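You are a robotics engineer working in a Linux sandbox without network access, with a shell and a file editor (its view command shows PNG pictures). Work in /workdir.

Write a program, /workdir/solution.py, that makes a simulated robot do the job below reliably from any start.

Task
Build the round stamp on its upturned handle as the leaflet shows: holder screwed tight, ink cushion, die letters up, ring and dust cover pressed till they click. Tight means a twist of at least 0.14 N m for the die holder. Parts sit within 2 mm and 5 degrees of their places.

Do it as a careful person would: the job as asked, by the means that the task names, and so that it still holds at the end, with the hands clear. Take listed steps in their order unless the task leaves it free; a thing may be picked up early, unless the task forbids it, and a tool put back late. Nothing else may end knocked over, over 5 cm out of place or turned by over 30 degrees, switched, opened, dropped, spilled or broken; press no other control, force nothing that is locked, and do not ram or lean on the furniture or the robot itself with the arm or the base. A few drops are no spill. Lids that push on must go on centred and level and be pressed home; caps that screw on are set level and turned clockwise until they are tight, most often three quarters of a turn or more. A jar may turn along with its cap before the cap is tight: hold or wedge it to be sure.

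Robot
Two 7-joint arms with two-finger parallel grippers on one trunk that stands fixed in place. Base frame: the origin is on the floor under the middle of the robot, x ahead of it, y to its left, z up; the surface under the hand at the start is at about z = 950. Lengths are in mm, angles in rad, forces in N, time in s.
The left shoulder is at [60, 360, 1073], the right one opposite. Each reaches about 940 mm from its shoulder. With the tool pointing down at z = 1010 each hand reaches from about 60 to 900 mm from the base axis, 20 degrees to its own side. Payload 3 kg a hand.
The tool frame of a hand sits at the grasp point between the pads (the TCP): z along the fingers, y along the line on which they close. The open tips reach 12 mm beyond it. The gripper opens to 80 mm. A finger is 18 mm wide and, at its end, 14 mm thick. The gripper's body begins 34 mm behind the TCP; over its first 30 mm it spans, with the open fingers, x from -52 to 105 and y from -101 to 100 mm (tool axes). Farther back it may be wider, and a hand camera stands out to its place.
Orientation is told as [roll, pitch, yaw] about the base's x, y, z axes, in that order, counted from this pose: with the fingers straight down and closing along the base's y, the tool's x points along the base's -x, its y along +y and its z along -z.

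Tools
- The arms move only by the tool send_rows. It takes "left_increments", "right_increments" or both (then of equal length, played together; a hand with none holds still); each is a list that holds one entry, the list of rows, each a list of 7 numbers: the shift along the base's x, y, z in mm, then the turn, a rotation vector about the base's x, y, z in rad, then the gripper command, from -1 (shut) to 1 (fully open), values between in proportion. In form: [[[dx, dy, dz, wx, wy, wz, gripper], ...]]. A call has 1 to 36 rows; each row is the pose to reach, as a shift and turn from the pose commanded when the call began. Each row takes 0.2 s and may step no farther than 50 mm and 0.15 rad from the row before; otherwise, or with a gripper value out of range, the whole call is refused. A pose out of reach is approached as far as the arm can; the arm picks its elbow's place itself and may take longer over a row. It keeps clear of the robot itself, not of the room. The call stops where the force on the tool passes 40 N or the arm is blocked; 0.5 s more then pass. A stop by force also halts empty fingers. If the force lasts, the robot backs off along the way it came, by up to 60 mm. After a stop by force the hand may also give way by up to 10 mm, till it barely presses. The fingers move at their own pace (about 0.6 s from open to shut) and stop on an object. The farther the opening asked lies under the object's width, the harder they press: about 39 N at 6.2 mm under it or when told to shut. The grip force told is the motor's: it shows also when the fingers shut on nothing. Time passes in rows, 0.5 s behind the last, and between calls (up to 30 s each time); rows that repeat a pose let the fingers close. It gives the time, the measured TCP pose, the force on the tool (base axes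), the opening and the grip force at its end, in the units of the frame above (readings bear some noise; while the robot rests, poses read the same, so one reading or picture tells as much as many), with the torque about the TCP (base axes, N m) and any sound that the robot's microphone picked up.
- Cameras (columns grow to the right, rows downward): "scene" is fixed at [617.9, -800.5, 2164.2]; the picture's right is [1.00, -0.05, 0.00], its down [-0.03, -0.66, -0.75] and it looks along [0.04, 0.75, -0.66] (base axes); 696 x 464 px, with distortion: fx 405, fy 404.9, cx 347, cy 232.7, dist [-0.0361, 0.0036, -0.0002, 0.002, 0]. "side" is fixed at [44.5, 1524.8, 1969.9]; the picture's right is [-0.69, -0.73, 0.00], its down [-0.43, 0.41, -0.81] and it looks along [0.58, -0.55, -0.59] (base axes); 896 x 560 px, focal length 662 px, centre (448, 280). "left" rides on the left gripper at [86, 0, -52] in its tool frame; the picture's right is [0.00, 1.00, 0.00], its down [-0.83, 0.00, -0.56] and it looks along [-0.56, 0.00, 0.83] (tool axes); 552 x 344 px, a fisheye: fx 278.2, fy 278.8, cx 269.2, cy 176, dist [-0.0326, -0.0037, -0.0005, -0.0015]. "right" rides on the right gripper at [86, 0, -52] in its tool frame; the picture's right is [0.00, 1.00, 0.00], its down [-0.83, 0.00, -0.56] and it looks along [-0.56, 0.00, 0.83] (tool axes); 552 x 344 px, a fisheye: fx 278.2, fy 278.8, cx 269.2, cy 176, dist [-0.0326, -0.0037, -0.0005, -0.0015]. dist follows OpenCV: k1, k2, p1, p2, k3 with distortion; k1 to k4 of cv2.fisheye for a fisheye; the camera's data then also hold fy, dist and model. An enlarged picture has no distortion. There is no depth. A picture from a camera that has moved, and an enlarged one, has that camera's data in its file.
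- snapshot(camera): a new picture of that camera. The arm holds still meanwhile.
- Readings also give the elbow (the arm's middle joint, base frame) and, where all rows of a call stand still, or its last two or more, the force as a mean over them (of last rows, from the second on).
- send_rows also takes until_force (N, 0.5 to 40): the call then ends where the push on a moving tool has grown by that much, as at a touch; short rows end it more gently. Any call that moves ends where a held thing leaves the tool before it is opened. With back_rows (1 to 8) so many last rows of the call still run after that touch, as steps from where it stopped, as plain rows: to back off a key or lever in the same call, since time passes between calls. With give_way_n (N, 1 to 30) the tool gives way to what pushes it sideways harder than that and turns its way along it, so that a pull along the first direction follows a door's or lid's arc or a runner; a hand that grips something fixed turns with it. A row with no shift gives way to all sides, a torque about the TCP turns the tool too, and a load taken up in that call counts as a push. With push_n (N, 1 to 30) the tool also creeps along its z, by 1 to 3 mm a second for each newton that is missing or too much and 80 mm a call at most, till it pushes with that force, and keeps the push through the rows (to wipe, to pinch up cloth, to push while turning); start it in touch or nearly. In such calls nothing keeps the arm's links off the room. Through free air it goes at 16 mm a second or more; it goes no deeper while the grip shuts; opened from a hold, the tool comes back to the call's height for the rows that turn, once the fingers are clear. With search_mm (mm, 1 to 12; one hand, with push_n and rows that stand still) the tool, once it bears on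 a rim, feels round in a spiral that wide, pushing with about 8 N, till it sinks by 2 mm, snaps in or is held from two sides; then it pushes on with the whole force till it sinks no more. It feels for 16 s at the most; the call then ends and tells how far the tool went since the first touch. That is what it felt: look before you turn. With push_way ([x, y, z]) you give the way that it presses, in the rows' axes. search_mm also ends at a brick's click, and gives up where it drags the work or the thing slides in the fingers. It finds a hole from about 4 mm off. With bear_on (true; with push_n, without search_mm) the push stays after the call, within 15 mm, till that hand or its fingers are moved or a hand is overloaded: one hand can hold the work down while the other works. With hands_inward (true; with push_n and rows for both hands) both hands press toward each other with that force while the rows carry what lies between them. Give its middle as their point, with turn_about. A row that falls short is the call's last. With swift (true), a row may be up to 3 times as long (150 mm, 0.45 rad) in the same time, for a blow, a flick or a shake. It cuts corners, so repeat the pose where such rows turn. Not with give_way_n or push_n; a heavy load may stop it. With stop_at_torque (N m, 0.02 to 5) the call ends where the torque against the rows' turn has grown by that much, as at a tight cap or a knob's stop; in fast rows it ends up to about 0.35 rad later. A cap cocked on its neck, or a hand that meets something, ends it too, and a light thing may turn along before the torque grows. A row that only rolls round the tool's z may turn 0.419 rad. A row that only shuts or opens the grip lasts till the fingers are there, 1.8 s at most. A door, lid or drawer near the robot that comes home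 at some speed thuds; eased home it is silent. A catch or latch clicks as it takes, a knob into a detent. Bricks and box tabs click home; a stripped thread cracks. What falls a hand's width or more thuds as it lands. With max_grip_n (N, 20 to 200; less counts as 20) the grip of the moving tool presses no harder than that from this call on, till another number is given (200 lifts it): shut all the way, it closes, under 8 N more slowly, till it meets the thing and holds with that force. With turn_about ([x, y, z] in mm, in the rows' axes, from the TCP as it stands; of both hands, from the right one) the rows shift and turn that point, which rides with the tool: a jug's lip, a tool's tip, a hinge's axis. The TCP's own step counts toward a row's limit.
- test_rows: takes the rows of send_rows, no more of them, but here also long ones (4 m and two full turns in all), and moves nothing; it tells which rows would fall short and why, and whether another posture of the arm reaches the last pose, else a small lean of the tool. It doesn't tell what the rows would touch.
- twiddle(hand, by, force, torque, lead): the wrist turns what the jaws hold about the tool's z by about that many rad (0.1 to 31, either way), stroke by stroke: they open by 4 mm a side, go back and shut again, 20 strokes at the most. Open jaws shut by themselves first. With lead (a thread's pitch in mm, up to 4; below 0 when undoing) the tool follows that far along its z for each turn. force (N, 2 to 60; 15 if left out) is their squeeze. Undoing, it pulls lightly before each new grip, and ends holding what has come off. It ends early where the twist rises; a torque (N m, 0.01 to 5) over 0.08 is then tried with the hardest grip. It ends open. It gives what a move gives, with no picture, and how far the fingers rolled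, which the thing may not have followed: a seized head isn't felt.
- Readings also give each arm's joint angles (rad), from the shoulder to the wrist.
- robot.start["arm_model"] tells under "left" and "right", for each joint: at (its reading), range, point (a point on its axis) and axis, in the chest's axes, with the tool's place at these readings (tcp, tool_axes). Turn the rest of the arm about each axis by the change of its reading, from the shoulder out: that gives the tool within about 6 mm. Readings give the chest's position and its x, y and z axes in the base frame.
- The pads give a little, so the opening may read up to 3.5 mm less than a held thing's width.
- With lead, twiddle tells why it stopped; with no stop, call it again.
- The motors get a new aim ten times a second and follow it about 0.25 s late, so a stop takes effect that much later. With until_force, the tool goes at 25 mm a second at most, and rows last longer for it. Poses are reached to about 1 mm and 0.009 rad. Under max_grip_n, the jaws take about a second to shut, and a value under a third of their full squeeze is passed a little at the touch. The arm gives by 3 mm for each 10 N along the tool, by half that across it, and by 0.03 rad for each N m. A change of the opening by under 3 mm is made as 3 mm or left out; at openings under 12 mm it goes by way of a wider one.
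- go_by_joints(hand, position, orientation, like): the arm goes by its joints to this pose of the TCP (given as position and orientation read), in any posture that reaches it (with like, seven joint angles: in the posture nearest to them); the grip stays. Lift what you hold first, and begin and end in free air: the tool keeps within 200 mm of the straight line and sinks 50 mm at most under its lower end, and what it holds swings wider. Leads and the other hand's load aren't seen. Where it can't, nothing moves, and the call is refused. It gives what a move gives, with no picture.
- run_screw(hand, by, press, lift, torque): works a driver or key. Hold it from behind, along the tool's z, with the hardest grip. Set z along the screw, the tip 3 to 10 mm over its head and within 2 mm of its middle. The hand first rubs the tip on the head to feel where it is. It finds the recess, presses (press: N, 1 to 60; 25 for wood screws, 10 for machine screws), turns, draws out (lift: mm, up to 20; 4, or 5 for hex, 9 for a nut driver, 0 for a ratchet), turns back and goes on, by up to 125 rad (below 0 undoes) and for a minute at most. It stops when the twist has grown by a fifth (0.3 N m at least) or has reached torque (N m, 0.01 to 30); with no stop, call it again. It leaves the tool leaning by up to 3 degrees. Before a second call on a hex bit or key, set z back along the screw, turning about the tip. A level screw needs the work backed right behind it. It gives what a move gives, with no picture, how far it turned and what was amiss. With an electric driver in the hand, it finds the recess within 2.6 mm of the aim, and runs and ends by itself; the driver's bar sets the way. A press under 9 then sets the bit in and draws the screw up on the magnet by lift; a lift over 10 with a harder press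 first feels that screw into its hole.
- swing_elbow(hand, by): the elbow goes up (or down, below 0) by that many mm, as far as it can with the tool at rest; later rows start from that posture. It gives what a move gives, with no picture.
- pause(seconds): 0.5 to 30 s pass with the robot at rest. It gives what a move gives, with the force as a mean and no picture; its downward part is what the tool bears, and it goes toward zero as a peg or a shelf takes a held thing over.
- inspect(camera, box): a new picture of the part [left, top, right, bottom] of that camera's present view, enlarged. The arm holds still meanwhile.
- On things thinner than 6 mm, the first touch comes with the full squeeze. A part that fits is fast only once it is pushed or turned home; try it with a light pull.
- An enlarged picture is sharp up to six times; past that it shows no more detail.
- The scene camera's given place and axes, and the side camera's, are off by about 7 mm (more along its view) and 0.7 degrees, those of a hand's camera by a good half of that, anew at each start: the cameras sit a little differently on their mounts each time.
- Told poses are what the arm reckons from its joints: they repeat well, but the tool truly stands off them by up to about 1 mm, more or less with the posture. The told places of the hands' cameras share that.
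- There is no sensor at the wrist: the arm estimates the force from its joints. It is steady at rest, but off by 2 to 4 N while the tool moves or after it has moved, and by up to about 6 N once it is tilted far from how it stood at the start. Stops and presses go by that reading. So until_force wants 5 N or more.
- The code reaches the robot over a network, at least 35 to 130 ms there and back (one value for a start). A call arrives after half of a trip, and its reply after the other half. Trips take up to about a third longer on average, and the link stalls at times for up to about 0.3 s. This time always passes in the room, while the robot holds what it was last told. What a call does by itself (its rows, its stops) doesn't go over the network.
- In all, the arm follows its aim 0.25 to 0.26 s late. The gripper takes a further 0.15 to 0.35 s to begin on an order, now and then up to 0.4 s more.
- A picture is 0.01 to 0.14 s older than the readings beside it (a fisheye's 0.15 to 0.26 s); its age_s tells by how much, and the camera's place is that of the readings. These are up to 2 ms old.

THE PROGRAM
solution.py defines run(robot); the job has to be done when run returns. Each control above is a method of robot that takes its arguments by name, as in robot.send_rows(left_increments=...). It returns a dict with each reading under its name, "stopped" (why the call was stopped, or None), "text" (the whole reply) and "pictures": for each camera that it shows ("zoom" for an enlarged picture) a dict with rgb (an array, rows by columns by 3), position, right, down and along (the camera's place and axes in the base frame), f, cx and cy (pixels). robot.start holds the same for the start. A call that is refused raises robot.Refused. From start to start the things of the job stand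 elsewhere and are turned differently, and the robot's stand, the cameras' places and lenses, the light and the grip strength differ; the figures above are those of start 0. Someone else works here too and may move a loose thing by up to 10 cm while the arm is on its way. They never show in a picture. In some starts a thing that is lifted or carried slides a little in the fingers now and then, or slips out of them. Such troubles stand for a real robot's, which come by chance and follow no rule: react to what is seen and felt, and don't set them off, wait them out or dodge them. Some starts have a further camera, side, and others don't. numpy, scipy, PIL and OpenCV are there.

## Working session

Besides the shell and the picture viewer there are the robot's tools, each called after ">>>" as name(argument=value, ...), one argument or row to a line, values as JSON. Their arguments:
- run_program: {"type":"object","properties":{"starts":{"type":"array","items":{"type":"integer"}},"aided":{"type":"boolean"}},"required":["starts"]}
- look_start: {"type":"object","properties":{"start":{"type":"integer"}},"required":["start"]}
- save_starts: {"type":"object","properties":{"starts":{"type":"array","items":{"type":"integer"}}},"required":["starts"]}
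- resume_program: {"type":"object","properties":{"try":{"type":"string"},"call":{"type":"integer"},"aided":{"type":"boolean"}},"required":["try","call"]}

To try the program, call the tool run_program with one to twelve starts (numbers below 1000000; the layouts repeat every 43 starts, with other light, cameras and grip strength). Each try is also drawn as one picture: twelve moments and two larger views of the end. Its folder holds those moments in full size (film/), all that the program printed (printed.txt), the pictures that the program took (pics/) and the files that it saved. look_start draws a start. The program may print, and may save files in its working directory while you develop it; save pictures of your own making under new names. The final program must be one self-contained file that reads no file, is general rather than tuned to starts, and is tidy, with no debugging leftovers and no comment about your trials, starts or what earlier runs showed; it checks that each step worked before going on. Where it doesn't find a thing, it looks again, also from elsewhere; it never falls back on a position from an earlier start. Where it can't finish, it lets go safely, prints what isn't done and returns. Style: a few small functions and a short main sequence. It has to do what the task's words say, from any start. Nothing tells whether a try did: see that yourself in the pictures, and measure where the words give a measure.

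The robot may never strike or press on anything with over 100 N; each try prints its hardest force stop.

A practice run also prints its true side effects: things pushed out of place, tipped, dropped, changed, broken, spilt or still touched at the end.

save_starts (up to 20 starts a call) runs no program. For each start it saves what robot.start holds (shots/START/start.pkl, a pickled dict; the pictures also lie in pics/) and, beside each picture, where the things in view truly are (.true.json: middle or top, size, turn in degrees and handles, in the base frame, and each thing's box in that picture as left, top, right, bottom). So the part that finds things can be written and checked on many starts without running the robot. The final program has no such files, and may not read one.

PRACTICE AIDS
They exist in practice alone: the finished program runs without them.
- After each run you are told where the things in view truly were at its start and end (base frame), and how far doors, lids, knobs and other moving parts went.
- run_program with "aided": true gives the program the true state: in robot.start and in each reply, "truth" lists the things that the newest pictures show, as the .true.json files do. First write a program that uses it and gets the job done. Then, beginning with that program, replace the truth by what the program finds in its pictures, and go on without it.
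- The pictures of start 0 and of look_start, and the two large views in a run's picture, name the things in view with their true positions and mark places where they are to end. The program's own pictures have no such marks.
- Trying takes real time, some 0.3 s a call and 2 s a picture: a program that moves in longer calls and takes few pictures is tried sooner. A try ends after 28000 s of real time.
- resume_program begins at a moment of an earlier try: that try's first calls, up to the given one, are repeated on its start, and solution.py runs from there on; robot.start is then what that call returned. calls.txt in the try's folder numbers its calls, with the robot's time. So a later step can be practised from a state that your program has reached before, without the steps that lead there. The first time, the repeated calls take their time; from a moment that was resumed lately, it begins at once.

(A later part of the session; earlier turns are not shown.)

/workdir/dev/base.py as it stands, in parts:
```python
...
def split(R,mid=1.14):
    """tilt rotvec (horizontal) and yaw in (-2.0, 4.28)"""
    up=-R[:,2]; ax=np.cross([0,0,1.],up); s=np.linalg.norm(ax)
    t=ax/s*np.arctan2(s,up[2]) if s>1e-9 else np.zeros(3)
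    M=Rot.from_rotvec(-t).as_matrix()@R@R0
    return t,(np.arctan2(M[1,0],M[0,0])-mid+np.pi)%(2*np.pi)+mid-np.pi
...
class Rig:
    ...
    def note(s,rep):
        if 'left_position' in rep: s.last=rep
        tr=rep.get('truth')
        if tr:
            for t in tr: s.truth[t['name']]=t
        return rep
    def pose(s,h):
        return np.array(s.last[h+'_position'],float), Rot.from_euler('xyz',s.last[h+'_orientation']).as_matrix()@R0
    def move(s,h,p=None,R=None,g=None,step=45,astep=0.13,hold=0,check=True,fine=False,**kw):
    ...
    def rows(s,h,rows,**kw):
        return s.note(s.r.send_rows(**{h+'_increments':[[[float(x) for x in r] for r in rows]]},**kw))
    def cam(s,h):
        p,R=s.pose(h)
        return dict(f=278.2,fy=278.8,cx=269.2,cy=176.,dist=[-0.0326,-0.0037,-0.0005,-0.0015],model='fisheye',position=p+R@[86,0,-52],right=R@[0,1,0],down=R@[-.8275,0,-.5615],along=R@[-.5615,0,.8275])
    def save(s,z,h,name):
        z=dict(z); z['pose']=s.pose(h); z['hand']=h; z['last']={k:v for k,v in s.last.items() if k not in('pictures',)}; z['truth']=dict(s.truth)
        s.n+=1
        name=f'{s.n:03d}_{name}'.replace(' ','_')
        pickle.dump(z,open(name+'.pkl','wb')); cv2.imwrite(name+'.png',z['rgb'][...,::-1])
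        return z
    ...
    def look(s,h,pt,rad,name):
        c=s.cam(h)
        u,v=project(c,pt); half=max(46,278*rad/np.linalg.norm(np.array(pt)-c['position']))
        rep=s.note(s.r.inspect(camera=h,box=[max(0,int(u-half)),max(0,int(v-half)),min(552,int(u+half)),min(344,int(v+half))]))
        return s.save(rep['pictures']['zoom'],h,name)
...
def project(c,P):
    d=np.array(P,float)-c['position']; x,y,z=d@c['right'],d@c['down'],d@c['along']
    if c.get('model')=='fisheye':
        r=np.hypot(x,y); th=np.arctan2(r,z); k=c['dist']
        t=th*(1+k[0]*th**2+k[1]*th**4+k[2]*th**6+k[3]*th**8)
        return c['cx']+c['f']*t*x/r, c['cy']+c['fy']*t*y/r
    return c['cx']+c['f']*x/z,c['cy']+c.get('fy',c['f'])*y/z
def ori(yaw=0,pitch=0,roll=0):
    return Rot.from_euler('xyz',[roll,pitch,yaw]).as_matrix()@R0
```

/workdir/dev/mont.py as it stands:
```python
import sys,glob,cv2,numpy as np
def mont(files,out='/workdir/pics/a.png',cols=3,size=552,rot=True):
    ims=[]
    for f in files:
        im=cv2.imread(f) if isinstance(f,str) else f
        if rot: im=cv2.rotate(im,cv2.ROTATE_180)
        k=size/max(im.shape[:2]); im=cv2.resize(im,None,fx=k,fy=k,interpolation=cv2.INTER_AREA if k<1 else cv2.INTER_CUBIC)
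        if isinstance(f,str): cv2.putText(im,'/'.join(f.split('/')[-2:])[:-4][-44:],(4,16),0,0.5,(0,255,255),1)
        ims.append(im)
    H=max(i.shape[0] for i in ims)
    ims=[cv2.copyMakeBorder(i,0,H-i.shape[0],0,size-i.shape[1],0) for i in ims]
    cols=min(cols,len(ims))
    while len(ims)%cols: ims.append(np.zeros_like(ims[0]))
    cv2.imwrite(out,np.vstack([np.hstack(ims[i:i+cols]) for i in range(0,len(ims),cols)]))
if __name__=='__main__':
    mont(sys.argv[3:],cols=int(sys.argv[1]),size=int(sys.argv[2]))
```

View /workdir/pics/a.png

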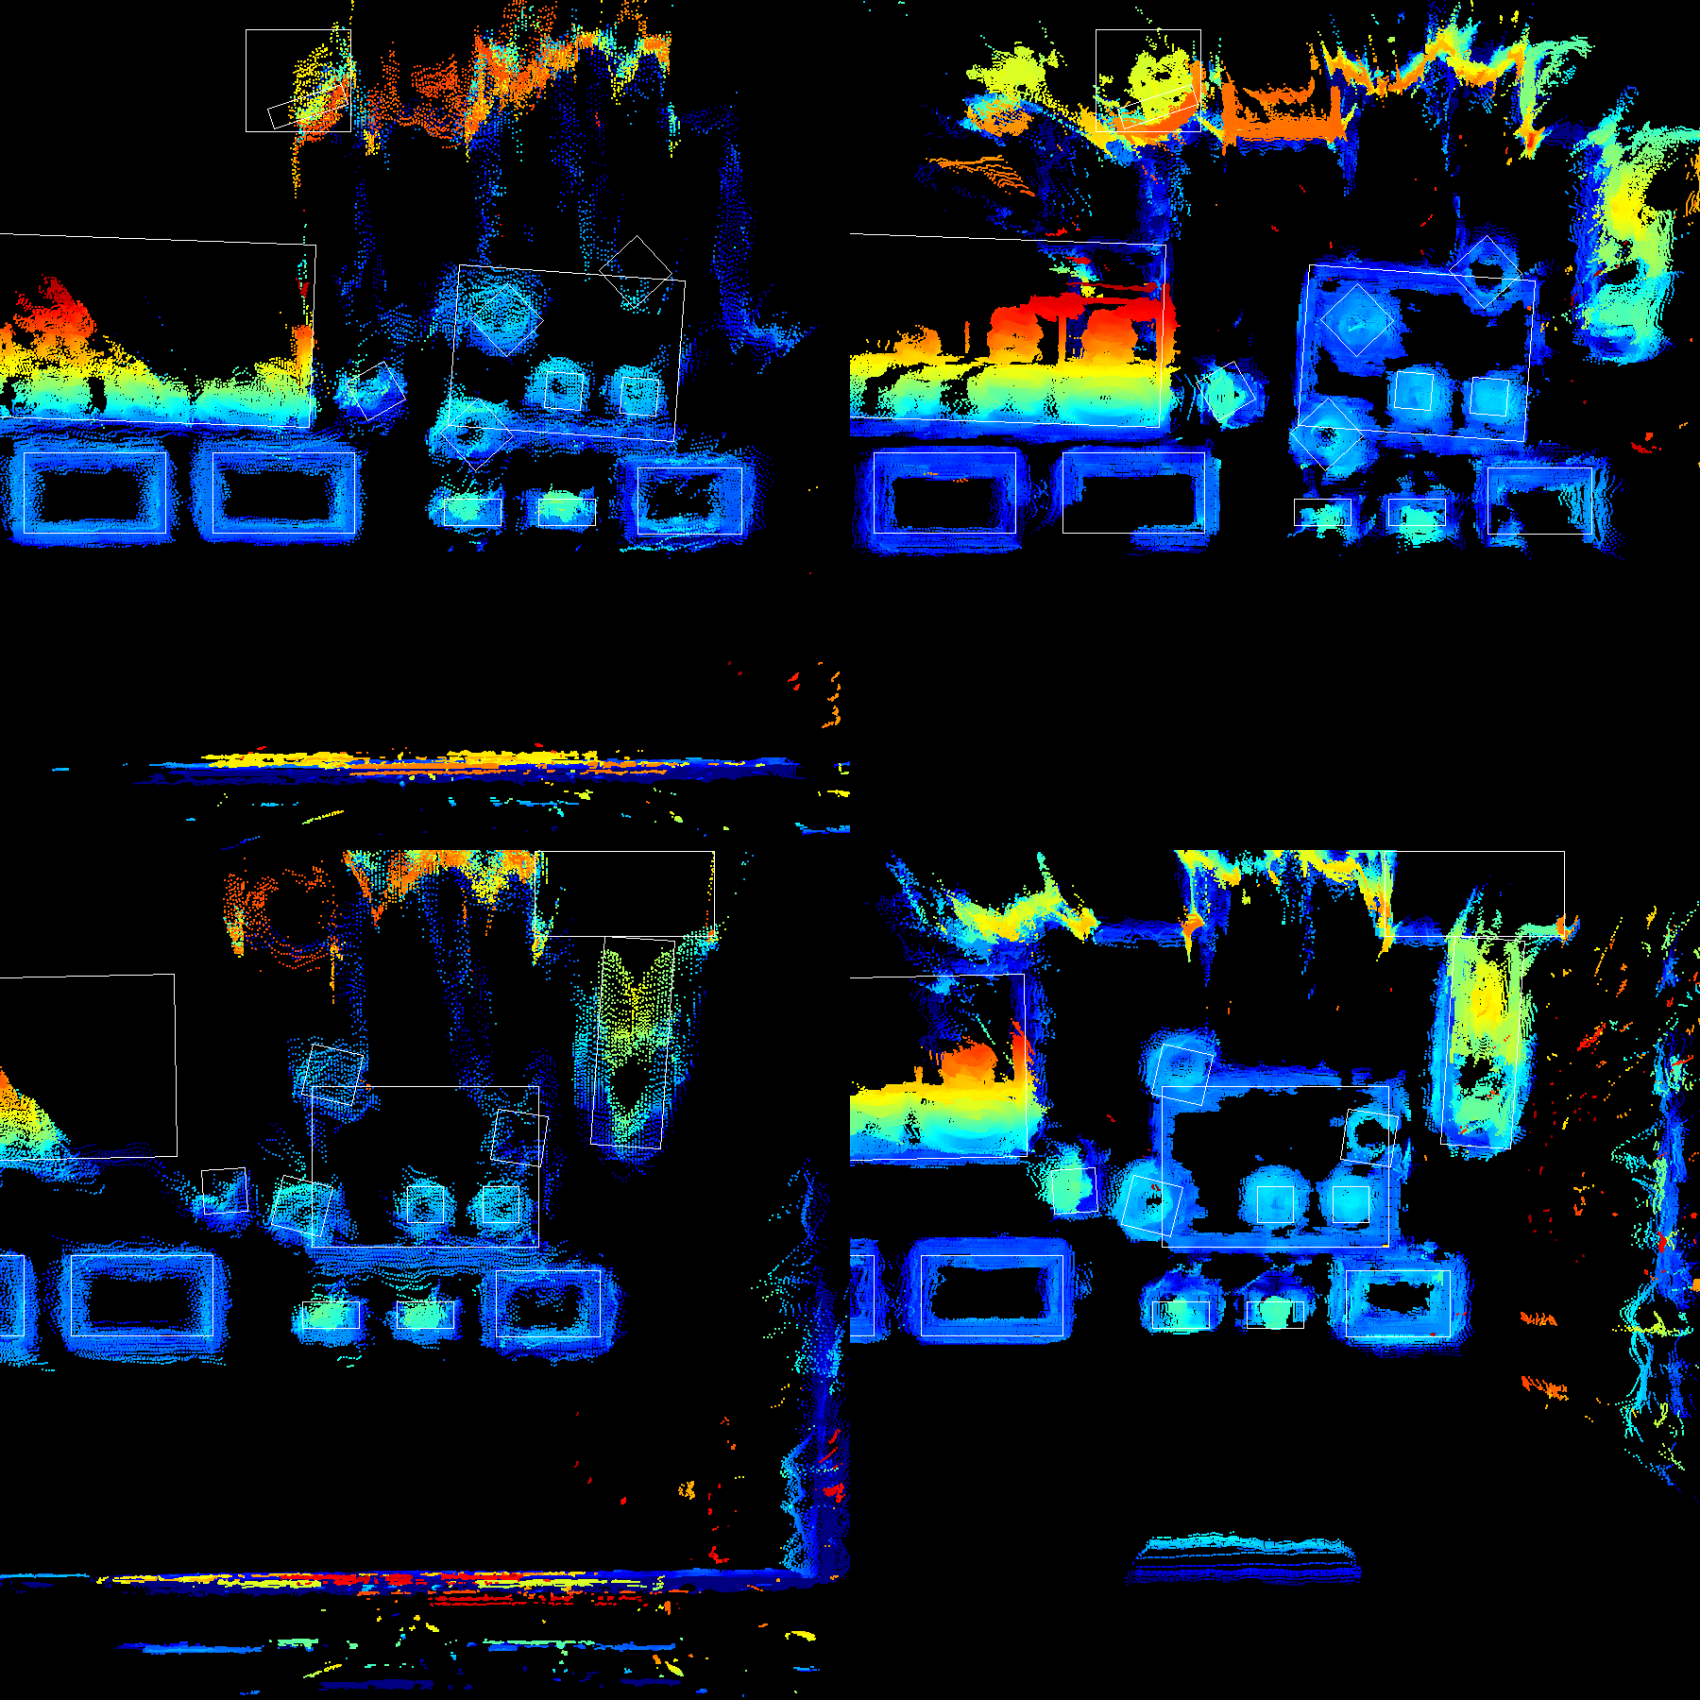

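```bash
cd /workdir && cat runs/013_start37/solution.py; cut -c1-230 runs/013_start37/printed.txt | head -40; cat > solution.py <<'EOF'
import sys; sys.path.insert(0,'/workdir/dev')
from base import *
def run(robot):
    g=Rig(robot); h='right'
    def full(name,box=[40,0,500,344]):
        rep=g.note(robot.inspect(camera=h,box=box)); return g.save(rep['pictures']['zoom'],h,name)
    for k in('left','right'): g.move(k,g.pose(k)[0]*[1,1,0]+[0,0,1290])
    D=Rot.from_rotvec([0,-0.55,0]).as_matrix()@ori(np.pi)
    g.move('left',[400,300,1290],ori(-np.pi),hold=2); g.move('left',[500,300,1270],D,hold=2)
    p,R=g.pose('left'); g.look('left',p+R@[0,0,3],56,'padsL')
    g.move('left',[300,400,1290],ori(-np.pi/2),hold=2)
    g.move(h,[450,-100,1280],ori(np.pi))
    for i,(x0,y0) in enumerate([(420,-100),(560,0),(620,-200)]):
        for k,(dx,dy) in enumerate([(0,0),(0,60),(60,60),(60,0)]):
            g.move(h,[x0+dx,y0+dy,1270],D,hold=2); full('down')
            if k==2: full('mid',[119,0,419,300])
            if k==2 and i>0: p,R=g.pose(h); g.look(h,p+R@[0,0,3],56,'pads')
    T={k:v for k,v in g.truth.items()}
    for n in['rubber die','ink cushion','die holder','retaining ring','dust cover','stamp handle']:
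        g.look(h,np.array(T[n]['centre']),60,'far '+n)
    rng=np.random.default_rng(int(robot.start['right_position'][0]*10))
    for n in['rubber die','ink cushion','die holder','retaining ring','dust cover','stamp handle']:
        c=np.array(T[n]['centre']); d=c[:2]-[60,-360]; az=np.arctan2(d[1],d[0]); r=np.hypot(*d)
        if r>850: continue
        lean=0.0 if r<700 else 0.4
        R=Rot.from_rotvec(np.array([np.sin(az),-np.cos(az),0])*lean).as_matrix()@ori(np.pi+az*0.3 if lean else rng.choice([0,np.pi/2,np.pi]))
        if n=='stamp handle': R=Rot.from_rotvec([0.45,0,0]).as_matrix()@ori(np.pi/2)
        if n=='stamp handle' and r>760: continue
        p=c-R[:,2]*(115 if n=='stamp handle' else 90)
        g.move(h,[*(p[:2]-0.1*d),1250],R); g.move(h,p,R,hold=2); g.look(h,c,55,n); g.move(h,[*(p[:2]-0.1*d),1250],R)
EOF
```

```text
import sys; sys.path.insert(0,'/workdir/dev')
from base import *
def run(robot):
    g=Rig(robot); h='right'
    g.note(robot.pause(seconds=0.5)); g.g={'left':1,'right':-1}
    S=np.array([330.3,-60.3,0.])
    def at(p,z): return np.array([p[0],p[1],z])
    def tr(tag,rep):
        g.look('left',at(S,1010),45,tag)
        a,b=[g.truth[n] for n in('stamp handle','die holder')]
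        print(tag,g.brief(rep,h)[:150],rep['stopped'],a['centre'],a['yaw'],b['centre'],b['yaw'],'rel',(b['yaw']-a['yaw'])%360)
    def tz(): return [g.note(robot.pause(seconds=s))[h+'_torque'][2] for s in (0.5,0.5,3,3)]
    print(robot.pause(seconds=2)['text'])
    for k,push in enumerate([15,15,15,15,25,30]):
        print('  free',tz())
        rep=g.rows(h,[[0,0,0,0,0,0,-1]]*8,push_n=push)
        print('  pushed',g.brief(rep,h),tz())
        y=split(g.pose(h)[1])[1]; n=int(round((y+1.0)/0.1))
        rep=g.rows(h,[[0,0,0,0,0,-0.1*(i+1),-1] for i in range(n)],push_n=push)
        tr(f'turn{push}',rep); print('  loaded',tz(),g.last[h+'_ft_force'])
        z=g.pose(h)[0][2]
        g.move(h,g=0.45,hold=3,check=False); g.move(h,at(S,z),ori(1.4),fine=True); rep=g.move(h,g=-1,hold=4)
t: 191.7
left_position: [328.9, 130.3, 1045.2]
left_orientation: [0.005, -0.698, -1.573]
left_ft_force: [0.7, 0.3, -0.6]
left_mean force: [0.54, 0.07, -0.52]
left_torque: [0.03, -0.28, -0.17]
left_grip_width: 80.0
left_finger_force: 0.1
left_joint angles: [1.005, -0.862, -0.536, 2.985, 0.337, 0.569, -1.269]
left_elbow: [-8.0, 546.0, 1331.9]
right_position: [330.3, -59.6, 1033.9]
right_orientation: [-0.002, 0.0, 1.393]
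right_ft_force: [2.7, -0.9, 1.4]
right_mean force: [2.7, -1.0, 1.39]
right_torque: [0.06, 0.32, -0.08]
right_grip_width: 42.9
right_finger_force: 36.3
right_joint angles: [0.63, -0.401, 0.204, 2.581, 0.096, 0.955, -0.63]
right_elbow: [11.0, -374.9, 1395.1]
chest position: [0.0, 0.1, 1073.0]
chest axes: [[1.0, 0.0, 0.0], [0.0, 1.0, 0.0], [0.0, 0.0, 1.0]]
  free [-0.07, -0.06, -0.06, -0.07]
  pushed t=203.1 p=[330.5, -59.3, 1033.8] o=[-0.002, -0.002, 1.393] F=[0.6, -3.6, 14.7] T=[-0.04, 0.45, -0.06] w=42.9 ff=36.3 stop=None [] [-0.06, -0.06, -0.06, -0.06]
turn15 t=217.7 p=[331.2, -59.9, 1033.2] o=[0.004, 0.0, -1.004] F=[0.8, -1.0, 13.8] T=[-0.26, 0.31, 0.04] w=42.9 ff=35.1 stop=None [] None [330.0, -59.0, 982.0] 118.0 [330.0, -59.0, 1018.0] 141.0 rel 23.0
  loaded [0.04, 0.04, 0.04, 0.04] [0.7, -0.5, 13.6]
  free [0.03, 0.02, 0.02, 0.02]
  pushed t=248.4 p=[330.2, -60.4, 1033.0] o=[-0.002, -0.005, 1.396] F=[0.8, -2.1, 14.1] T=[0.08, 0.4, 0.07] w=42.8 ff=35.9 stop=None [] [0.06, 0.06, 0.05, 0.05]
turn15 t=263.0 p=[330.9, -59.3, 1032.2] o=[0.003, -0.002, -1.004] F=[2.7, 0.1, 14.5] T=[-0.14, 0.15, 0.12] w=42.8 ff=35.6 stop=None [] None [332.0, -61.0, 982.0] 109.0 [332.0, -61.0, 1018.0] 3.0 rel 254.0
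  loaded [0.14, 0.14, 0.14, 0.14] [1.3, -0.3, 14.4]
  free [-0.02, -0.02, 0.0, -0.01]
  pushed t=293.5 p=[330.7, -60.2, 1032.2] o=[0.0, -0.002, 1.4] F=[-1.1, -5.6, 15.9] T=[0.0, 0.48, 0.0] w=42.8 ff=35.5 stop=None [] [0.0, 0.0, 0.0, -0.01]
turn15 t=308.1 p=[331.1, -58.7, 1031.5] o=[0.003, -0.004, -0.998] F=[2.2, -2.3, 15.1] T=[0.14, 0.19, 0.03] w=42.8 ff=35.6 stop=None [] None [331.0, -59.0, 982.0] 109.0 [331.0, -59.0, 1017.0] -133.0 rel 118.0
  loaded [0.04, 0.04, 0.04, 0.03] [2.5, -1.8, 13.6]
  free [0.0, 0.0, -0.01, -0.01]
  pushed t=338.8 p=[330.3, -60.3, 1031.2] o=[0.0, -0.005, 1.396] F=[1.4, -4.2, 15.7] T=[0.04, 0.48, -0.04] w=42.6 ff=36.7 stop=None [] [-0.05, -0.05, -0.06, -0.07]
turn15 t=353.5 p=[331.1, -58.6, 1030.8] o=[0.005, 0.0, -1.004] F=[1.5, 0.1, 16.9] T=[0.01, 0.19, 0.08] w=42.6 ff=36.1 stop=None [] None [332.0, -60.0, 982.0] 107.0 [332.0, -60.0, 1017.0] 92.0 rel 345.0
  loaded [0.06, 0.05, 0.06, 0.05] [1.1, 0.3, 16.5]
  free [-0.1, -0.09, -0.09, -0.08]
  pushed t=383.6 p=[330.0, -59.6, 1031.0] o=[-0.003, -0.007, 1.4] F=[-0.7, -5.1, 24.8] T=[-0.14, 0.62, -0.06] w=42.6 ff=36.0 stop=None [] [-0.06, -0.06, -0.07, -0.07]
turn25 t=398.2 p=[330.9, -57.7, 1030.0] o=[0.005, 0.002, -1.002] F=[-0.5, 0.0, 26.0] T=[-0.06, 0.16, 0.1] w=42.6 ff=36.1 stop=None [] None [331.0, -58.0, 982.0] 107.0 [331.0, -58.0, 1016.0] -45.0 rel 208.0
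```

>>> run_program(
  starts=[1,3,5,8,11,14],
  aided=true,
)

```text
start 1: the program ran to its end; ended at 75 s after 64 calls; force stops 0; side effects: none; picture: runs/020_start1/film.png
truly, at the start (base frame, mm): stamp handle middle [577.0, 231.0, 982.0], turned -90.0 degrees; ink cushion middle [586.0, -8.0, 973.0], turned -82.0 degrees; rubber die middle [597.0, -87.0, 974.0], turned -82.0 degrees; die holder middle [634.0, 132.0, 969.0], turned 123.0 degrees; retaining ring middle [713.0, -120.0, 963.0], turned -167.0 degrees; dust cover middle [542.0, 102.0, 966.0], turned -60.0 degrees; tape dispenser roll middle [790.0, -224.0, 1022.0], turned to 0.0 degrees (shut 0.0, open 360.0); ink pad middle [470.0, -130.0, 957.0], turned -90.0 degrees; tape dispenser middle [745.0, -221.0, 989.0], turned -94.0 degrees; stamp parts board middle [626.0, -2.0, 960.0], turned -82.0 degrees; invoice book middle [478.0, 300.0, 954.0], turned -90.0 degrees; copia fiel stamp middle [458.0, 0.0, 980.0], turned -90.0 degrees; pink counter display middle [904.0, -211.0, 1092.0], turned -90.0 degrees; order book middle [478.0, 500.0, 954.0], turned -90.0 degrees; pagado stamp middle [458.0, 100.0, 980.0], turned -90.0 degrees; ballpoint pen middle [935.0, -85.0, 1048.0], turned -139.0 degrees
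truly, at the end (base frame, mm): stamp handle middle [577.0, 231.0, 982.0], turned -90.0 degrees; ink cushion middle [586.0, -8.0, 973.0], turned -82.0 degrees; rubber die middle [597.0, -87.0, 974.0], turned -82.0 degrees; die holder middle [634.0, 132.0, 969.0], turned 123.0 degrees; retaining ring middle [713.0, -120.0, 963.0], turned -167.0 degrees; dust cover middle [542.0, 102.0, 966.0], turned -60.0 degrees; pagado stamp middle [458.0, 100.0, 980.0], turned -90.0 degrees; copia fiel stamp middle [458.0, 0.0, 980.0], turned -90.0 degrees; stamp parts board middle [626.0, -2.0, 960.0], turned -82.0 degrees; ink pad middle [470.0, -130.0, 957.0], turned -90.0 degrees; invoice book middle [478.0, 300.0, 954.0], turned -90.0 degrees; order book middle [478.0, 500.0, 954.0], turned -90.0 degrees
truly, parts that move: tape dispenser roll turns from 0 (shut) to 360 (open) degrees: 0 at the start, 0 to 0 on the way, 0 at the end

start 3: the program ran to its end; ended at 75 s after 66 calls; force stops 0; side effects: none; picture: runs/020_start3/film.png
truly, at the start (base frame, mm): stamp handle middle [676.0, 225.0, 982.0], turned -83.0 degrees; ink cushion middle [625.0, 0.0, 973.0], turned -90.0 degrees; rubber die middle [625.0, -80.0, 974.0], turned -90.0 degrees; die holder middle [570.0, 87.0, 969.0], turned 24.0 degrees; retaining ring middle [736.0, -91.0, 966.0], turned 155.0 degrees; dust cover middle [659.0, 126.0, 966.0], turned 88.0 degrees; ink pad middle [520.0, -130.0, 957.0], turned -90.0 degrees; tape dispenser roll middle [840.0, -224.0, 1022.0], turned to 0.0 degrees (shut 0.0, open 360.0); tape dispenser middle [795.0, -221.0, 989.0], turned -94.0 degrees; invoice book middle [528.0, 300.0, 954.0], turned -90.0 degrees; copia fiel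 stamp middle [508.0, 0.0, 980.0], turned -90.0 degrees; stamp parts board middle [665.0, 0.0, 960.0], turned -90.0 degrees; pagado stamp middle [508.0, 100.0, 980.0], turned -90.0 degrees; order book middle [528.0, 500.0, 954.0], turned -90.0 degrees; pink counter display middle [954.0, -211.0, 1092.0], turned -90.0 degrees; eraser middle [957.0, -190.0, 963.0], turned -90.0 degrees
truly, at the end (base frame, mm): stamp handle middle [676.0, 225.0, 982.0], turned -83.0 degrees; ink cushion middle [625.0, 0.0, 973.0], turned -90.0 degrees; rubber die middle [625.0, -80.0, 974.0], turned -90.0 degrees; die holder middle [570.0, 87.0, 969.0], turned 24.0 degrees; retaining ring middle [736.0, -91.0, 966.0], turned 155.0 degrees; dust cover middle [659.0, 126.0, 966.0], turned 88.0 degrees; pagado stamp middle [508.0, 100.0, 980.0], turned -90.0 degrees; copia fiel stamp middle [508.0, 0.0, 980.0], turned -90.0 degrees; stamp parts board middle [665.0, 0.0, 960.0], turned -90.0 degrees; ink pad middle [520.0, -130.0, 957.0], turned -90.0 degrees; invoice book middle [528.0, 300.0, 954.0], turned -90.0 degrees; order book middle [528.0, 500.0, 954.0], turned -90.0 degrees; gel pen middle [966.0, 38.0, 1057.0], turned 173.0 degrees; fineliner middle [956.0, 120.0, 1045.0], turned -90.0 degrees; fineliner middle [956.0, 136.0, 1045.0], turned -90.0 degrees; gel pen middle [968.0, 21.0, 1054.0], turned -159.0 degrees
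truly, parts that move: tape dispenser roll turns from 0 (shut) to 360 (open) degrees: 0 at the start, 0 to 0 on the way, 0 at the end

start 5: the program ran to its end; ended at 96 s after 73 calls; force stops 0; side effects: none; picture: runs/020_start5/film.png
truly, at the start (base frame, mm): stamp handle middle [574.0, 124.0, 982.0], turned -115.0 degrees; ink cushion middle [580.0, -56.0, 973.0], turned -95.0 degrees; rubber die middle [573.0, -135.0, 974.0], turned -95.0 degrees; die holder middle [615.0, 33.0, 971.0], turned 94.0 degrees; retaining ring middle [708.0, 38.0, 964.0], turned 32.0 degrees; dust cover middle [709.0, -107.0, 966.0], turned -43.0 degrees; invoice book middle [478.0, 250.0, 954.0], turned -90.0 degrees; round stamp leaflet middle [675.0, 487.0, 1083.0], turned -87.0 degrees; order book middle [478.0, 450.0, 954.0], turned -90.0 degrees; tape dispenser roll middle [790.0, -274.0, 1022.0], turned to 0.0 degrees (shut 0.0, open 360.0); ink pad middle [470.0, -180.0, 957.0], turned -90.0 degrees; tape dispenser middle [745.0, -271.0, 989.0], turned -94.0 degrees; stamp parts board middle [620.0, -59.0, 960.0], turned -95.0 degrees; pagado stamp middle [458.0, 50.0, 980.0], turned -90.0 degrees; copia fiel stamp middle [458.0, -50.0, 980.0], turned -90.0 degrees; pink counter display middle [904.0, -261.0, 1092.0], turned -90.0 degrees
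truly, at the end (base frame, mm): stamp handle middle [574.0, 124.0, 982.0], turned -115.0 degrees; ink cushion middle [580.0, -56.0, 973.0], turned -95.0 degrees; rubber die middle [573.0, -135.0, 974.0], turned -95.0 degrees; die holder middle [615.0, 33.0, 971.0], turned 94.0 degrees; retaining ring middle [708.0, 38.0, 964.0], turned 32.0 degrees; dust cover middle [709.0, -107.0, 966.0], turned -43.0 degrees; pagado stamp middle [458.0, 50.0, 980.0], turned -90.0 degrees; copia fiel stamp middle [458.0, -50.0, 980.0], turned -90.0 degrees; stamp parts board middle [620.0, -59.0, 960.0], turned -95.0 degrees; ink pad middle [470.0, -180.0, 957.0], turned -90.0 degrees; invoice book middle [478.0, 250.0, 954.0], turned -90.0 degrees; order book middle [478.0, 450.0, 954.0], turned -90.0 degrees; fineliner middle [906.0, 70.0, 1045.0], turned -90.0 degrees; fineliner middle [906.0, 86.0, 1045.0], turned -90.0 degrees; gel pen middle [916.0, -12.0, 1057.0], turned 173.0 degrees; fineliner middle [906.0, 102.0, 1045.0], turned -90.0 degrees
truly, parts that move: tape dispenser roll turns from 0 (shut) to 360 (open) degrees: 0 at the start, 0 to 0 on the way, 0 at the end

start 8: the program ran to its end; ended at 82 s after 66 calls; force stops 0; side effects: none; picture: runs/020_start8/film.png
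truly, at the start (base frame, mm): stamp handle middle [629.0, 213.0, 982.0], turned -94.0 degrees; ink cushion middle [581.0, -2.0, 973.0], turned -95.0 degrees; rubber die middle [574.0, -81.0, 974.0], turned -95.0 degrees; die holder middle [592.0, 131.0, 968.0], turned -148.0 degrees; retaining ring middle [677.0, 106.0, 966.0], turned 109.0 degrees; dust cover middle [653.0, -116.0, 968.0], turned -146.0 degrees; ink pad middle [470.0, -130.0, 957.0], turned -90.0 degrees; round stamp leaflet middle [680.0, 507.0, 1083.0], turned -81.0 degrees; copia fiel stamp middle [458.0, 0.0, 980.0], turned -90.0 degrees; invoice book middle [478.0, 300.0, 954.0], turned -90.0 degrees; stamp parts board middle [621.0, -5.0, 960.0], turned -95.0 degrees; tape dispenser roll middle [790.0, -224.0, 1022.0], turned to 0.0 degrees (shut 0.0, open 360.0); tape dispenser middle [745.0, -221.0, 989.0], turned -94.0 degrees; order book middle [478.0, 500.0, 954.0], turned -90.0 degrees; red jar lid middle [916.0, 284.0, 1124.0], turned -90.0 degrees; pagado stamp middle [458.0, 100.0, 980.0], turned -90.0 degrees
truly, at the end (base frame, mm): stamp handle middle [629.0, 213.0, 982.0], turned -94.0 degrees; ink cushion middle [581.0, -2.0, 973.0], turned -95.0 degrees; rubber die middle [574.0, -81.0, 974.0], turned -95.0 degrees; die holder middle [592.0, 131.0, 968.0], turned -148.0 degrees; retaining ring middle [677.0, 106.0, 966.0], turned 109.0 degrees; dust cover middle [653.0, -116.0, 968.0], turned -146.0 degrees; tape dispenser roll middle [790.0, -224.0, 1022.0], turned to 0.0 degrees (shut 0.0, open 360.0); ink pad middle [470.0, -130.0, 957.0], turned -90.0 degrees; stamp parts board middle [621.0, -5.0, 960.0], turned -95.0 degrees; tape dispenser middle [745.0, -221.0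, 989.0], turned -94.0 degrees; copia fiel stamp middle [458.0, 0.0, 980.0], turned -90.0 degrees; pink counter display middle [904.0, -211.0, 1092.0], turned -90.0 degrees; invoice book middle [478.0, 300.0, 954.0], turned -90.0 degrees; order book middle [478.0, 500.0, 954.0], turned -90.0 degrees; pagado stamp middle [458.0, 100.0, 980.0], turned -90.0 degrees; ballpoint pen middle [935.0, -85.0, 1048.0], turned -139.0 degrees
truly, parts that move: tape dispenser roll turns from 0 (shut) to 360 (open) degrees: 0 at the start, 0 to 0 on the way, 0 at the end

start 11: the program ran to its end; ended at 74 s after 64 calls; force stops 0; side effects: none; picture: runs/020_start11/film.png
truly, at the start (base frame, mm): stamp handle middle [723.0, 136.0, 982.0], turned -118.0 degrees; ink cushion middle [683.0, -105.0, 973.0], turned -95.0 degrees; rubber die middle [676.0, -184.0, 974.0], turned -95.0 degrees; die holder middle [800.0, -78.0, 971.0], turned -112.0 degrees; retaining ring middle [803.0, -230.0, 963.0], turned 6.0 degrees; dust cover middle [797.0, -153.0, 968.0], turned 180.0 degrees; invoice book middle [578.0, 200.0, 954.0], turned -90.0 degrees; ink pad middle [570.0, -230.0, 957.0], turned -90.0 degrees; round stamp leaflet middle [779.0, 423.0, 1083.0], turned -103.0 degrees; order book middle [578.0, 400.0, 954.0], turned -90.0 degrees; copia fiel stamp middle [558.0, -100.0, 980.0], turned -90.0 degrees; stamp parts board middle [723.0, -108.0, 960.0], turned -95.0 degrees; pagado stamp middle [558.0, 0.0, 980.0], turned -90.0 degrees; tape dispenser roll middle [890.0, -324.0, 1022.0], turned to 0.0 degrees (shut 0.0, open 360.0); tape dispenser middle [846.0, -320.0, 989.0], turned -94.0 degrees; red jar lid middle [1015.0, 184.0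, 1124.0], turned -90.0 degrees
truly, at the end (base frame, mm): stamp handle middle [723.0, 136.0, 982.0], turned -118.0 degrees; ink cushion middle [683.0, -105.0, 973.0], turned -95.0 degrees; rubber die middle [676.0, -184.0, 974.0], turned -95.0 degrees; die holder middle [800.0, -78.0, 971.0], turned -112.0 degrees; retaining ring middle [803.0, -230.0, 963.0], turned 6.0 degrees; dust cover middle [797.0, -153.0, 968.0], turned 180.0 degrees; stamp parts board middle [723.0, -108.0, 960.0], turned -95.0 degrees; ink pad middle [570.0, -230.0, 957.0], turned -90.0 degrees; copia fiel stamp middle [558.0, -100.0, 980.0], turned -90.0 degrees; tape dispenser roll middle [890.0, -324.0, 1022.0], turned to 0.0 degrees (shut 0.0, open 360.0); tape dispenser middle [846.0, -320.0, 989.0], turned -94.0 degrees; pagado stamp middle [558.0, 0.0, 980.0], turned -90.0 degrees; pink counter display middle [1004.0, -311.0, 1092.0], turned -90.0 degrees; gel pen middle [1018.0, -79.0, 1054.0], turned -159.0 degrees; gel pen middle [1016.0, -62.0, 1057.0], turned 173.0 degrees; ballpoint pen middle [1029.0, -170.0, 1042.0], turned -172.0 degrees
truly, parts that move: tape dispenser roll turns from 0 (shut) to 360 (open) degrees: 0 at the start, 0 to 0 on the way, 0 at the end

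start 14: the program ran to its end; ended at 80 s after 69 calls; force stops 0; side effects: none; picture: runs/020_start14/film.png
truly, at the start (base frame, mm): stamp handle middle [626.0, 121.0, 982.0], turned -121.0 degrees; ink cushion middle [625.0, -100.0, 973.0], turned -90.0 degrees; rubber die middle [625.0, -180.0, 974.0], turned -90.0 degrees; die holder middle [571.0, 13.0, 969.0], turned 0.0 degrees; retaining ring middle [753.0, -113.0, 966.0], turned -10.0 degrees; dust cover middle [713.0, 27.0, 966.0], turned 11.0 degrees; invoice book middle [528.0, 200.0, 954.0], turned -90.0 degrees; pagado stamp middle [508.0, 0.0, 980.0], turned -90.0 degrees; order book middle [528.0, 400.0, 954.0], turned -90.0 degrees; ink pad middle [520.0, -230.0, 957.0], turned -90.0 degrees; copia fiel stamp middle [508.0, -100.0, 980.0], turned -90.0 degrees; round stamp leaflet middle [733.0, 428.0, 1083.0], turned -90.0 degrees; stamp parts board middle [665.0, -100.0, 960.0], turned -90.0 degrees; tape dispenser roll middle [840.0, -324.0, 1022.0], turned to 0.0 degrees (shut 0.0, open 360.0); tape dispenser middle [796.0, -320.0, 989.0], turned -94.0 degrees
truly, at the end (base frame, mm): stamp handle middle [626.0, 121.0, 982.0], turned -121.0 degrees; ink cushion middle [625.0, -100.0, 973.0], turned -90.0 degrees; rubber die middle [625.0, -180.0, 974.0], turned -90.0 degrees; die holder middle [571.0, 13.0, 969.0], turned 0.0 degrees; retaining ring middle [753.0, -113.0, 966.0], turned -10.0 degrees; dust cover middle [713.0, 27.0, 966.0], turned 11.0 degrees; pagado stamp middle [508.0, 0.0, 980.0], turned -90.0 degrees; copia fiel stamp middle [508.0, -100.0, 980.0], turned -90.0 degrees; stamp parts board middle [665.0, -100.0, 960.0], turned -90.0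 degrees; invoice book middle [528.0, 200.0, 954.0], turned -90.0 degrees; ink pad middle [520.0, -230.0, 957.0], turned -90.0 degrees; order book middle [528.0, 400.0, 954.0], turned -90.0 degrees; fineliner middle [956.0, 20.0, 1045.0], turned -90.0 degrees; fineliner middle [956.0, 36.0, 1045.0], turned -90.0 degrees; fineliner middle [956.0, 52.0, 1045.0], turned -90.0 degrees; fineliner middle [956.0, 68.0, 1045.0], turned -90.0 degrees
truly, parts that move: tape dispenser roll turns from 0 (shut) to 360 (open) degrees: 0 at the start, 0 to 0 on the way, 0 at the end
```

```bash
cd /workdir && python3 - <<'EOF'
import sys,glob; sys.path.insert(0,'dev')
from base import *
from mont import mont
np.set_printoptions(precision=4,suppress=True,linewidth=200)
for run in ['020_start1','020_start3','020_start8','016_start37']:
    o=[]
    for f in sorted(glob.glob(f'runs/{run}/0*.pkl')):
        z=pickle.load(open(f,'rb')); p,R=z['pose']
        if z['hand']!='right': continue
        A=np.array([z['right'],z['down'],z['along']])
        o.append(np.r_[R.T@(z['position']-p),Rot.from_matrix(R.T@A.T@np.array([[0,1,0],[-.8275,0,-.5615],[-.5615,0,.8275]])).as_rotvec()])
    o=np.array(o); print(run,o.mean(0),o.std(0))
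ims=[]
for f in ['runs/020_start1/011_pads.pkl','runs/020_start3/011_pads.pkl','runs/018_start0/007_pads.pkl','runs/018_start0/009_pads.pkl']:
    z=pickle.load(open(f,'rb')); p,R=z['pose']; w=z['last']['right_grip_width']; print(w,z['f'])
    for s in(1,-1):
        u,v=project(z,p+R@[0,s*(w/2+5),3]); k=z['f']/100*17
        M=np.array([[k/200,0,u-k],[0,k/200,v-k]])
        im=cv2.warpAffine(z['rgb'][...,::-1],M,(400,400),flags=cv2.INTER_CUBIC|cv2.WARP_INVERSE_MAP)
        ims.append((((im/255.)**0.55)*255).astype(np.uint8))
mont(ims,cols=4,size=400)
EOF
```

```text
020_start1 [ 86.143    1.4947 -52.2141   0.0002  -0.0006  -0.0007] [0.4035 0.2586 0.1634 0.0006 0.0004 0.0005]
020_start3 [ 86.9095  -1.1516 -51.6223   0.0006  -0.0011  -0.0003] [0.3311 0.486  0.2108 0.0008 0.0007 0.0005]
020_start8 [ 86.2304  -1.1574 -52.2529  -0.0001  -0.0004   0.0001] [0.3079 0.759  0.3773 0.0005 0.0008 0.0004]
016_start37 [ 86.675    1.0073 -52.0734  -0.      -0.0001   0.0005] [1.0417 0.303  0.2062 0.0011 0.0004 0.0006]
79.9 371.0
80.0 371.0
80.0 336.7
20.0 778.9
```

View /workdir/pics/a.png

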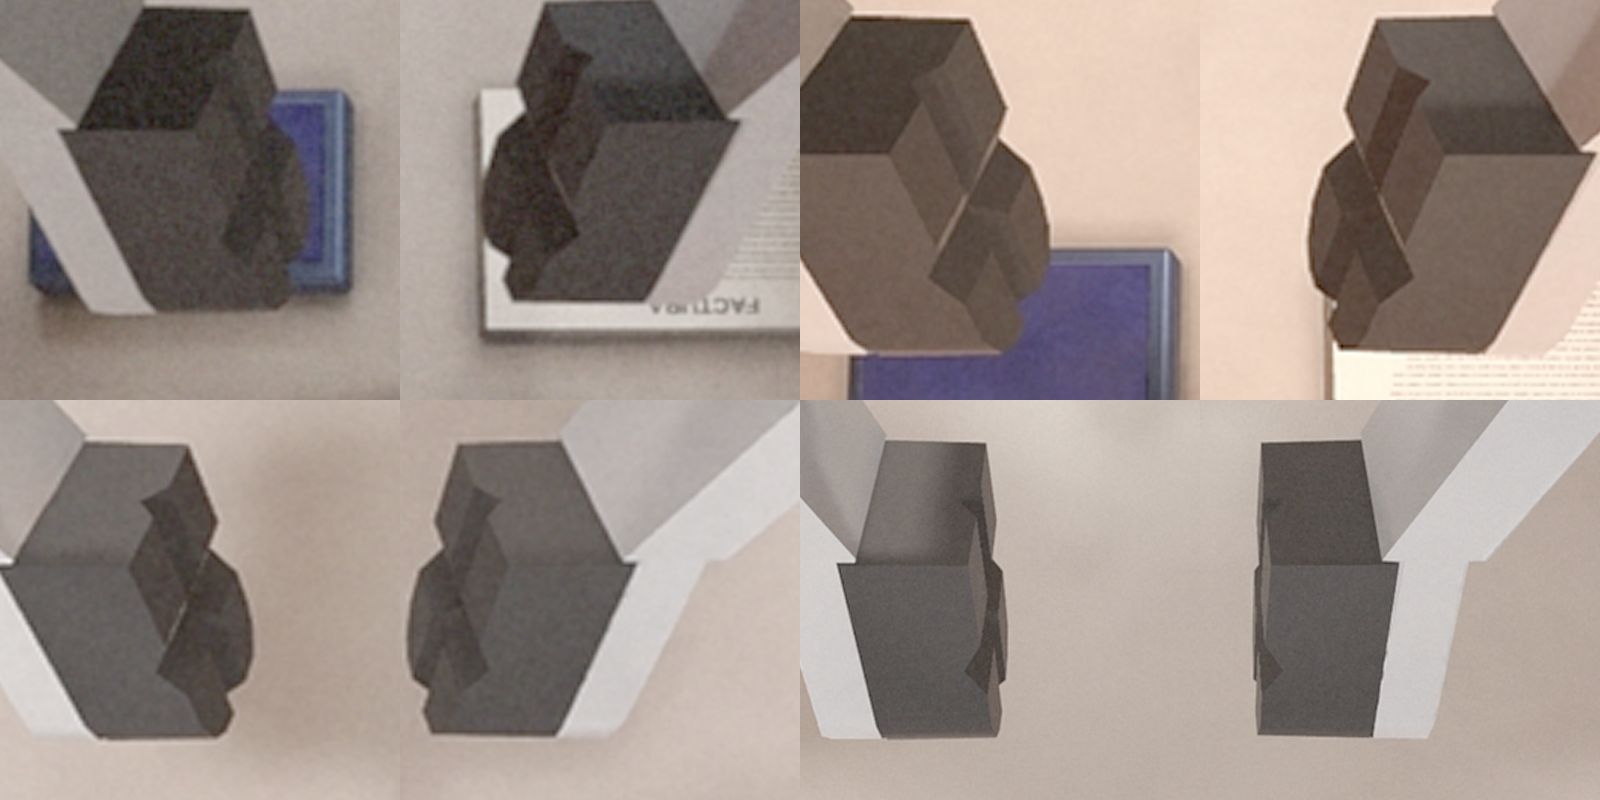

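```bash
cd /workdir && python3 - <<'EOF'
import sys,glob; sys.path.insert(0,'dev')
from base import *
np.set_printoptions(precision=2,suppress=True,linewidth=200)
for run in ['020_start8','016_start37','008_start2']:
    for f in sorted(glob.glob(f'runs/{run}/0*.pkl'))[::1]:
        z=pickle.load(open(f,'rb')); p,R=z['pose']
        if z['hand']!='right' or 'far' in f or 'mid' in f or 'pads' in f: continue
        e=z['position']-p
        print(f[5:].ljust(48),p,'yaw %.2f'%split(R)[1],'tool',R.T@e-[86,0,-52],'world',e-R@[86,0,-52])
EOF
```

```text
020_start8/002_down.pkl                          [ 420.2  -99.7 1269.9] yaw 3.14 tool [ 0.4  -1.42 -0.05] world [0.32 1.42 0.25]
020_start8/003_down.pkl                          [ 419.9  -40.3 1269.7] yaw 3.14 tool [ 0.42 -1.13  0.01] world [0.36 1.13 0.22]
020_start8/004_down.pkl                          [ 480.7  -39.5 1270.3] yaw 3.14 tool [ 0.04 -1.07 -0.2 ] world [-0.07  1.07  0.18]
020_start8/006_down.pkl                          [ 479.  -100.1 1269.7] yaw 3.14 tool [ 0.37 -1.33 -0.25] world [0.18 1.33 0.41]
020_start8/007_down.pkl                          [ 560.1    0.2 1270.2] yaw 3.14 tool [ 0.25 -1.27  0.24] world [ 0.34  1.27 -0.07]
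020_start8/008_down.pkl                          [ 559.9   59.5 1269.9] yaw 3.14 tool [ 0.41 -1.28 -0.01] world [0.34 1.28 0.23]
020_start8/009_down.pkl                          [ 620.4   59.9 1270. ] yaw 3.14 tool [ 0.56 -1.06 -0.14] world [0.41 1.07 0.4 ]
020_start8/012_down.pkl                          [ 619.9   -0.2 1269.9] yaw 3.14 tool [ 0.3  -1.48  0.07] world [0.29 1.48 0.1 ]
020_start8/013_down.pkl                          [ 619.9 -200.1 1270.7] yaw 3.14 tool [-0.06 -1.73  0.14] world [ 0.02  1.73 -0.15]
020_start8/014_down.pkl                          [ 620.5 -139.5 1269.2] yaw 3.14 tool [ 0.06 -1.23 -0.26] world [-0.08  1.23  0.25]
020_start8/015_down.pkl                          [ 679.5 -139.7 1269.9] yaw 3.14 tool [ 0.39 -1.37  0.14] world [0.41 1.37 0.09]
020_start8/018_down.pkl                          [ 680.6 -200.8 1270.2] yaw 3.14 tool [ 0.18 -1.32 -0.72] world [-0.21  1.32  0.71]
020_start8/025_rubber_die.pkl                    [ 573.7  -81.6 1063.8] yaw 1.58 tool [-0.86  0.56 -0.35] world [-0.57  0.85  0.36]
020_start8/026_ink_cushion.pkl                   [ 580.5   -1.6 1063. ] yaw 0.00 tool [ 0.8   1.   -0.17] world [-0.8   1.    0.17]
020_start8/027_die_holder.pkl                    [ 566.3  107.1 1050.7] yaw 3.37 tool [ 0.19 -1.52 -0.16] world [-0.26  1.43  0.51]
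020_start8/028_retaining_ring.pkl                [ 649.2   85.2 1048.2] yaw 3.34 tool [ 0.22 -0.98  0.08] world [0.01 0.99 0.17]
020_start8/029_dust_cover.pkl                    [ 653.5 -115.7 1058.6] yaw 0.00 tool [0.8  1.13 0.05] world [-0.81  1.13 -0.04]
016_start37/001_top.pkl                          [ 332.1  -56.4 1110. ] yaw -0.00 tool [ 1.81  1.08 -0.03] world [-1.81  1.08  0.03]
016_start37/002_ink_cushion_above.pkl            [ 585.3  -82.4 1109.5] yaw -0.00 tool [1.7  0.69 0.08] world [-1.7   0.69 -0.07]
016_start37/003_ink_cushion_grip.pkl             [585.9 -83.2 985.6] yaw 1.57 tool [-0.21  1.45 -0.37] world [-1.45  0.2   0.37]
016_start37/004_ink_cushion_hand.pkl             [ 584.8  -82.8 1075.1] yaw 1.57 tool [-0.41  1.25 -0.17] world [-1.25  0.4   0.17]
016_start37/009_ink_cushion_done.pkl             [ 330.7  -58.2 1109.1] yaw -0.00 tool [ 1.5   0.94 -0.15] world [-1.49  0.95  0.14]
016_start37/010_rubber_die_above.pkl             [ 584.8 -163.4 1110.5] yaw 0.01 tool [ 1.79  1.11 -0.3 ] world [-1.8  1.1  0.3]
016_start37/011_rubber_die_grip.pkl              [ 583.4 -162.6  984.9] yaw 1.57 tool [-0.6   1.24 -0.01] world [-1.24  0.6   0.  ]
016_start37/012_rubber_die_hand.pkl              [ 584.3 -163.2 1075.2] yaw 1.57 tool [-0.5   1.34 -0.31] world [-1.34  0.5   0.3 ]
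016_start37/017_rubber_die_done.pkl              [ 330.5  -57.9 1110.1] yaw 0.00 tool [ 1.7   0.58 -0.1 ] world [-1.7   0.58  0.1 ]
016_start37/018_retaining_ring_above.pkl         [ 665.8  -10.9 1110.2] yaw 0.00 tool [1.45 1.06 0.07] world [-1.46  1.05 -0.06]
016_start37/019_retaining_ring_grip.pkl          [665.1 -11.  978. ] yaw 1.57 tool [-0.45  1.18 -0.05] world [-1.18  0.46  0.06]
016_start37/020_retaining_ring_hand.pkl          [ 665.1  -11.2 1074.7] yaw 1.57 tool [-0.35  1.28 -0.35] world [-1.28  0.36  0.36]
016_start37/036_retaining_ring_done.pkl          [ 330.9  -58.  1110.3] yaw -0.00 tool [1.81 0.43 0.47] world [-1.8   0.44 -0.47]
016_start37/037_dust_cover_above.pkl             [ 691.9 -132.5 1109.8] yaw 0.00 tool [1.59 0.44 0.05] world [-1.59  0.43 -0.06]
016_start37/038_dust_cover_grip.pkl              [ 692.3 -133.3  980.1] yaw 1.56 tool [-0.48  1.26  0.06] world [-1.25  0.49 -0.07]
016_start37/039_dust_cover_hand.pkl              [ 691.6 -133.1 1074.6] yaw 1.56 tool [-0.38  0.87 -0.23] world [-0.87  0.39  0.23]
016_start37/052_dust_cover_done.pkl              [ 330.8  -57.6 1110.1] yaw 0.00 tool [1.5  0.94 0.09] world [-1.5   0.94 -0.1 ]
008_start2/001_cal.pkl                           [ 581.  -171.2 1053.9] yaw 0.00 tool [-0.8  -0.1  -0.23] world [ 0.8  -0.1   0.23]
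008_start2/002_cal.pkl                           [ 581.2 -171.  1124.1] yaw 0.00 tool [-1.3  0.1 -0.1] world [1.3 0.1 0.1]
008_start2/003_cal.pkl                           [ 581.  -171.  1083.8] yaw 1.20 tool [-0.23 -1.66  0.07] world [ 1.62 -0.4  -0.07]
008_start2/004_cal.pkl                           [ 581.  -170.9 1094.5] yaw 2.21 tool [ 1.66 -1.13  0.28] world [ 1.9  -0.66 -0.27]
008_start2/005_cal.pkl                           [ 581.1 -170.6 1083.3] yaw -1.00 tool [-0.67  1.05 -0.43] world [1.24 0.01 0.43]
008_start2/006_cal.pkl                           [ 580.8 -171.3 1094.9] yaw 0.01 tool [-1.08 -0.18  0.24] world [ 1.1  -0.17  0.14]
008_start2/007_cal.pkl                           [ 581.4 -171.5 1083.9] yaw -0.01 tool [-0.51 -0.04 -0.74] world [ 0.73 -0.05  0.53]
008_start2/008_die_holder_hand.pkl               [ 616.1   19.3 1115.1] yaw 0.00 tool [-0.66 -0.09 -0.23] world [ 0.66 -0.09  0.23]
```

```bash
cd /workdir && cat > solution.py <<'EOF'
import sys; sys.path.insert(0,'/workdir/dev')
from base import *
def run(robot):
    g=Rig(robot); h='right'
    c=np.array(g.truth['rubber die']['centre'])
    g.move('left',g.pose('left')[0]*[1,1,0]+[0,0,1290]); g.move('left',[300,400,1290],ori(0))
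    g.move(h,c+[0,0,100],ori(0),hold=2)
    cmd=np.zeros(3); box=None
    for d in [(0,0,0)]+[(0,0.3,0)]*5+[(0,-0.3,0)]*5+[(0.3,0,0)]*4+[(0,2,0),(0,-2,0),(2,0,0),(-2,0,0)]+['z','z','y','x','x','w','w']:
        if isinstance(d,str):
            v={'z':[0,0,40,0,0,0],'y':[0,40,0,0,0,0],'x':[-40,0,0,0,0,0],'w':[0,0,0,0,0,0.14]}[d]; s=np.random.choice([1,-1]) if d in 'yw' else 1
            g.rows(h,[[*np.array(v)*s*k,1] for k in(1,2)]); g.rows(h,[[*np.array(v)*-s*k,1] for k in(1,2,2,2)])
        else: g.rows(h,[[*d,0,0,0,1]]*3); cmd+=d
        if box is None:
            u,v=project(g.cam(h),c); box=[int(u-50),int(v-50),int(u+50),int(v+50)]
        z=g.save(g.note(robot.inspect(camera=h,box=box))['pictures']['zoom'],h,'d')
        im=z['rgb'].astype(np.float32).sum(2)[150:400,150:400]
        if g.n==1: ref=im; z0=z; p0=g.pose(h)[0]; P=c+[0,0,4]
        M=np.eye(2,3,dtype=np.float32); M[:,2]=cv2.phaseCorrelate(ref,im)[0]
        M=cv2.findTransformECC(ref,im,M,cv2.MOTION_TRANSLATION,(3,50,1e-6),None,5)[1]
        k=((P-z0['position'])@z0['along'])/z0['f']
        pred=np.array(project(z,P))-project(z0,P)
        print(str(d).ljust(14),'cmd',cmd[:2],'tool',np.round(g.pose(h)[0]-p0,2),'cam',np.round(z['position']-z0['position'],2),'shift mm',np.round(M[:,2]*k,2),'pred',np.round(pred*k,2),g.last['right_orientation'])
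EOF
```

```text
(no output)
```

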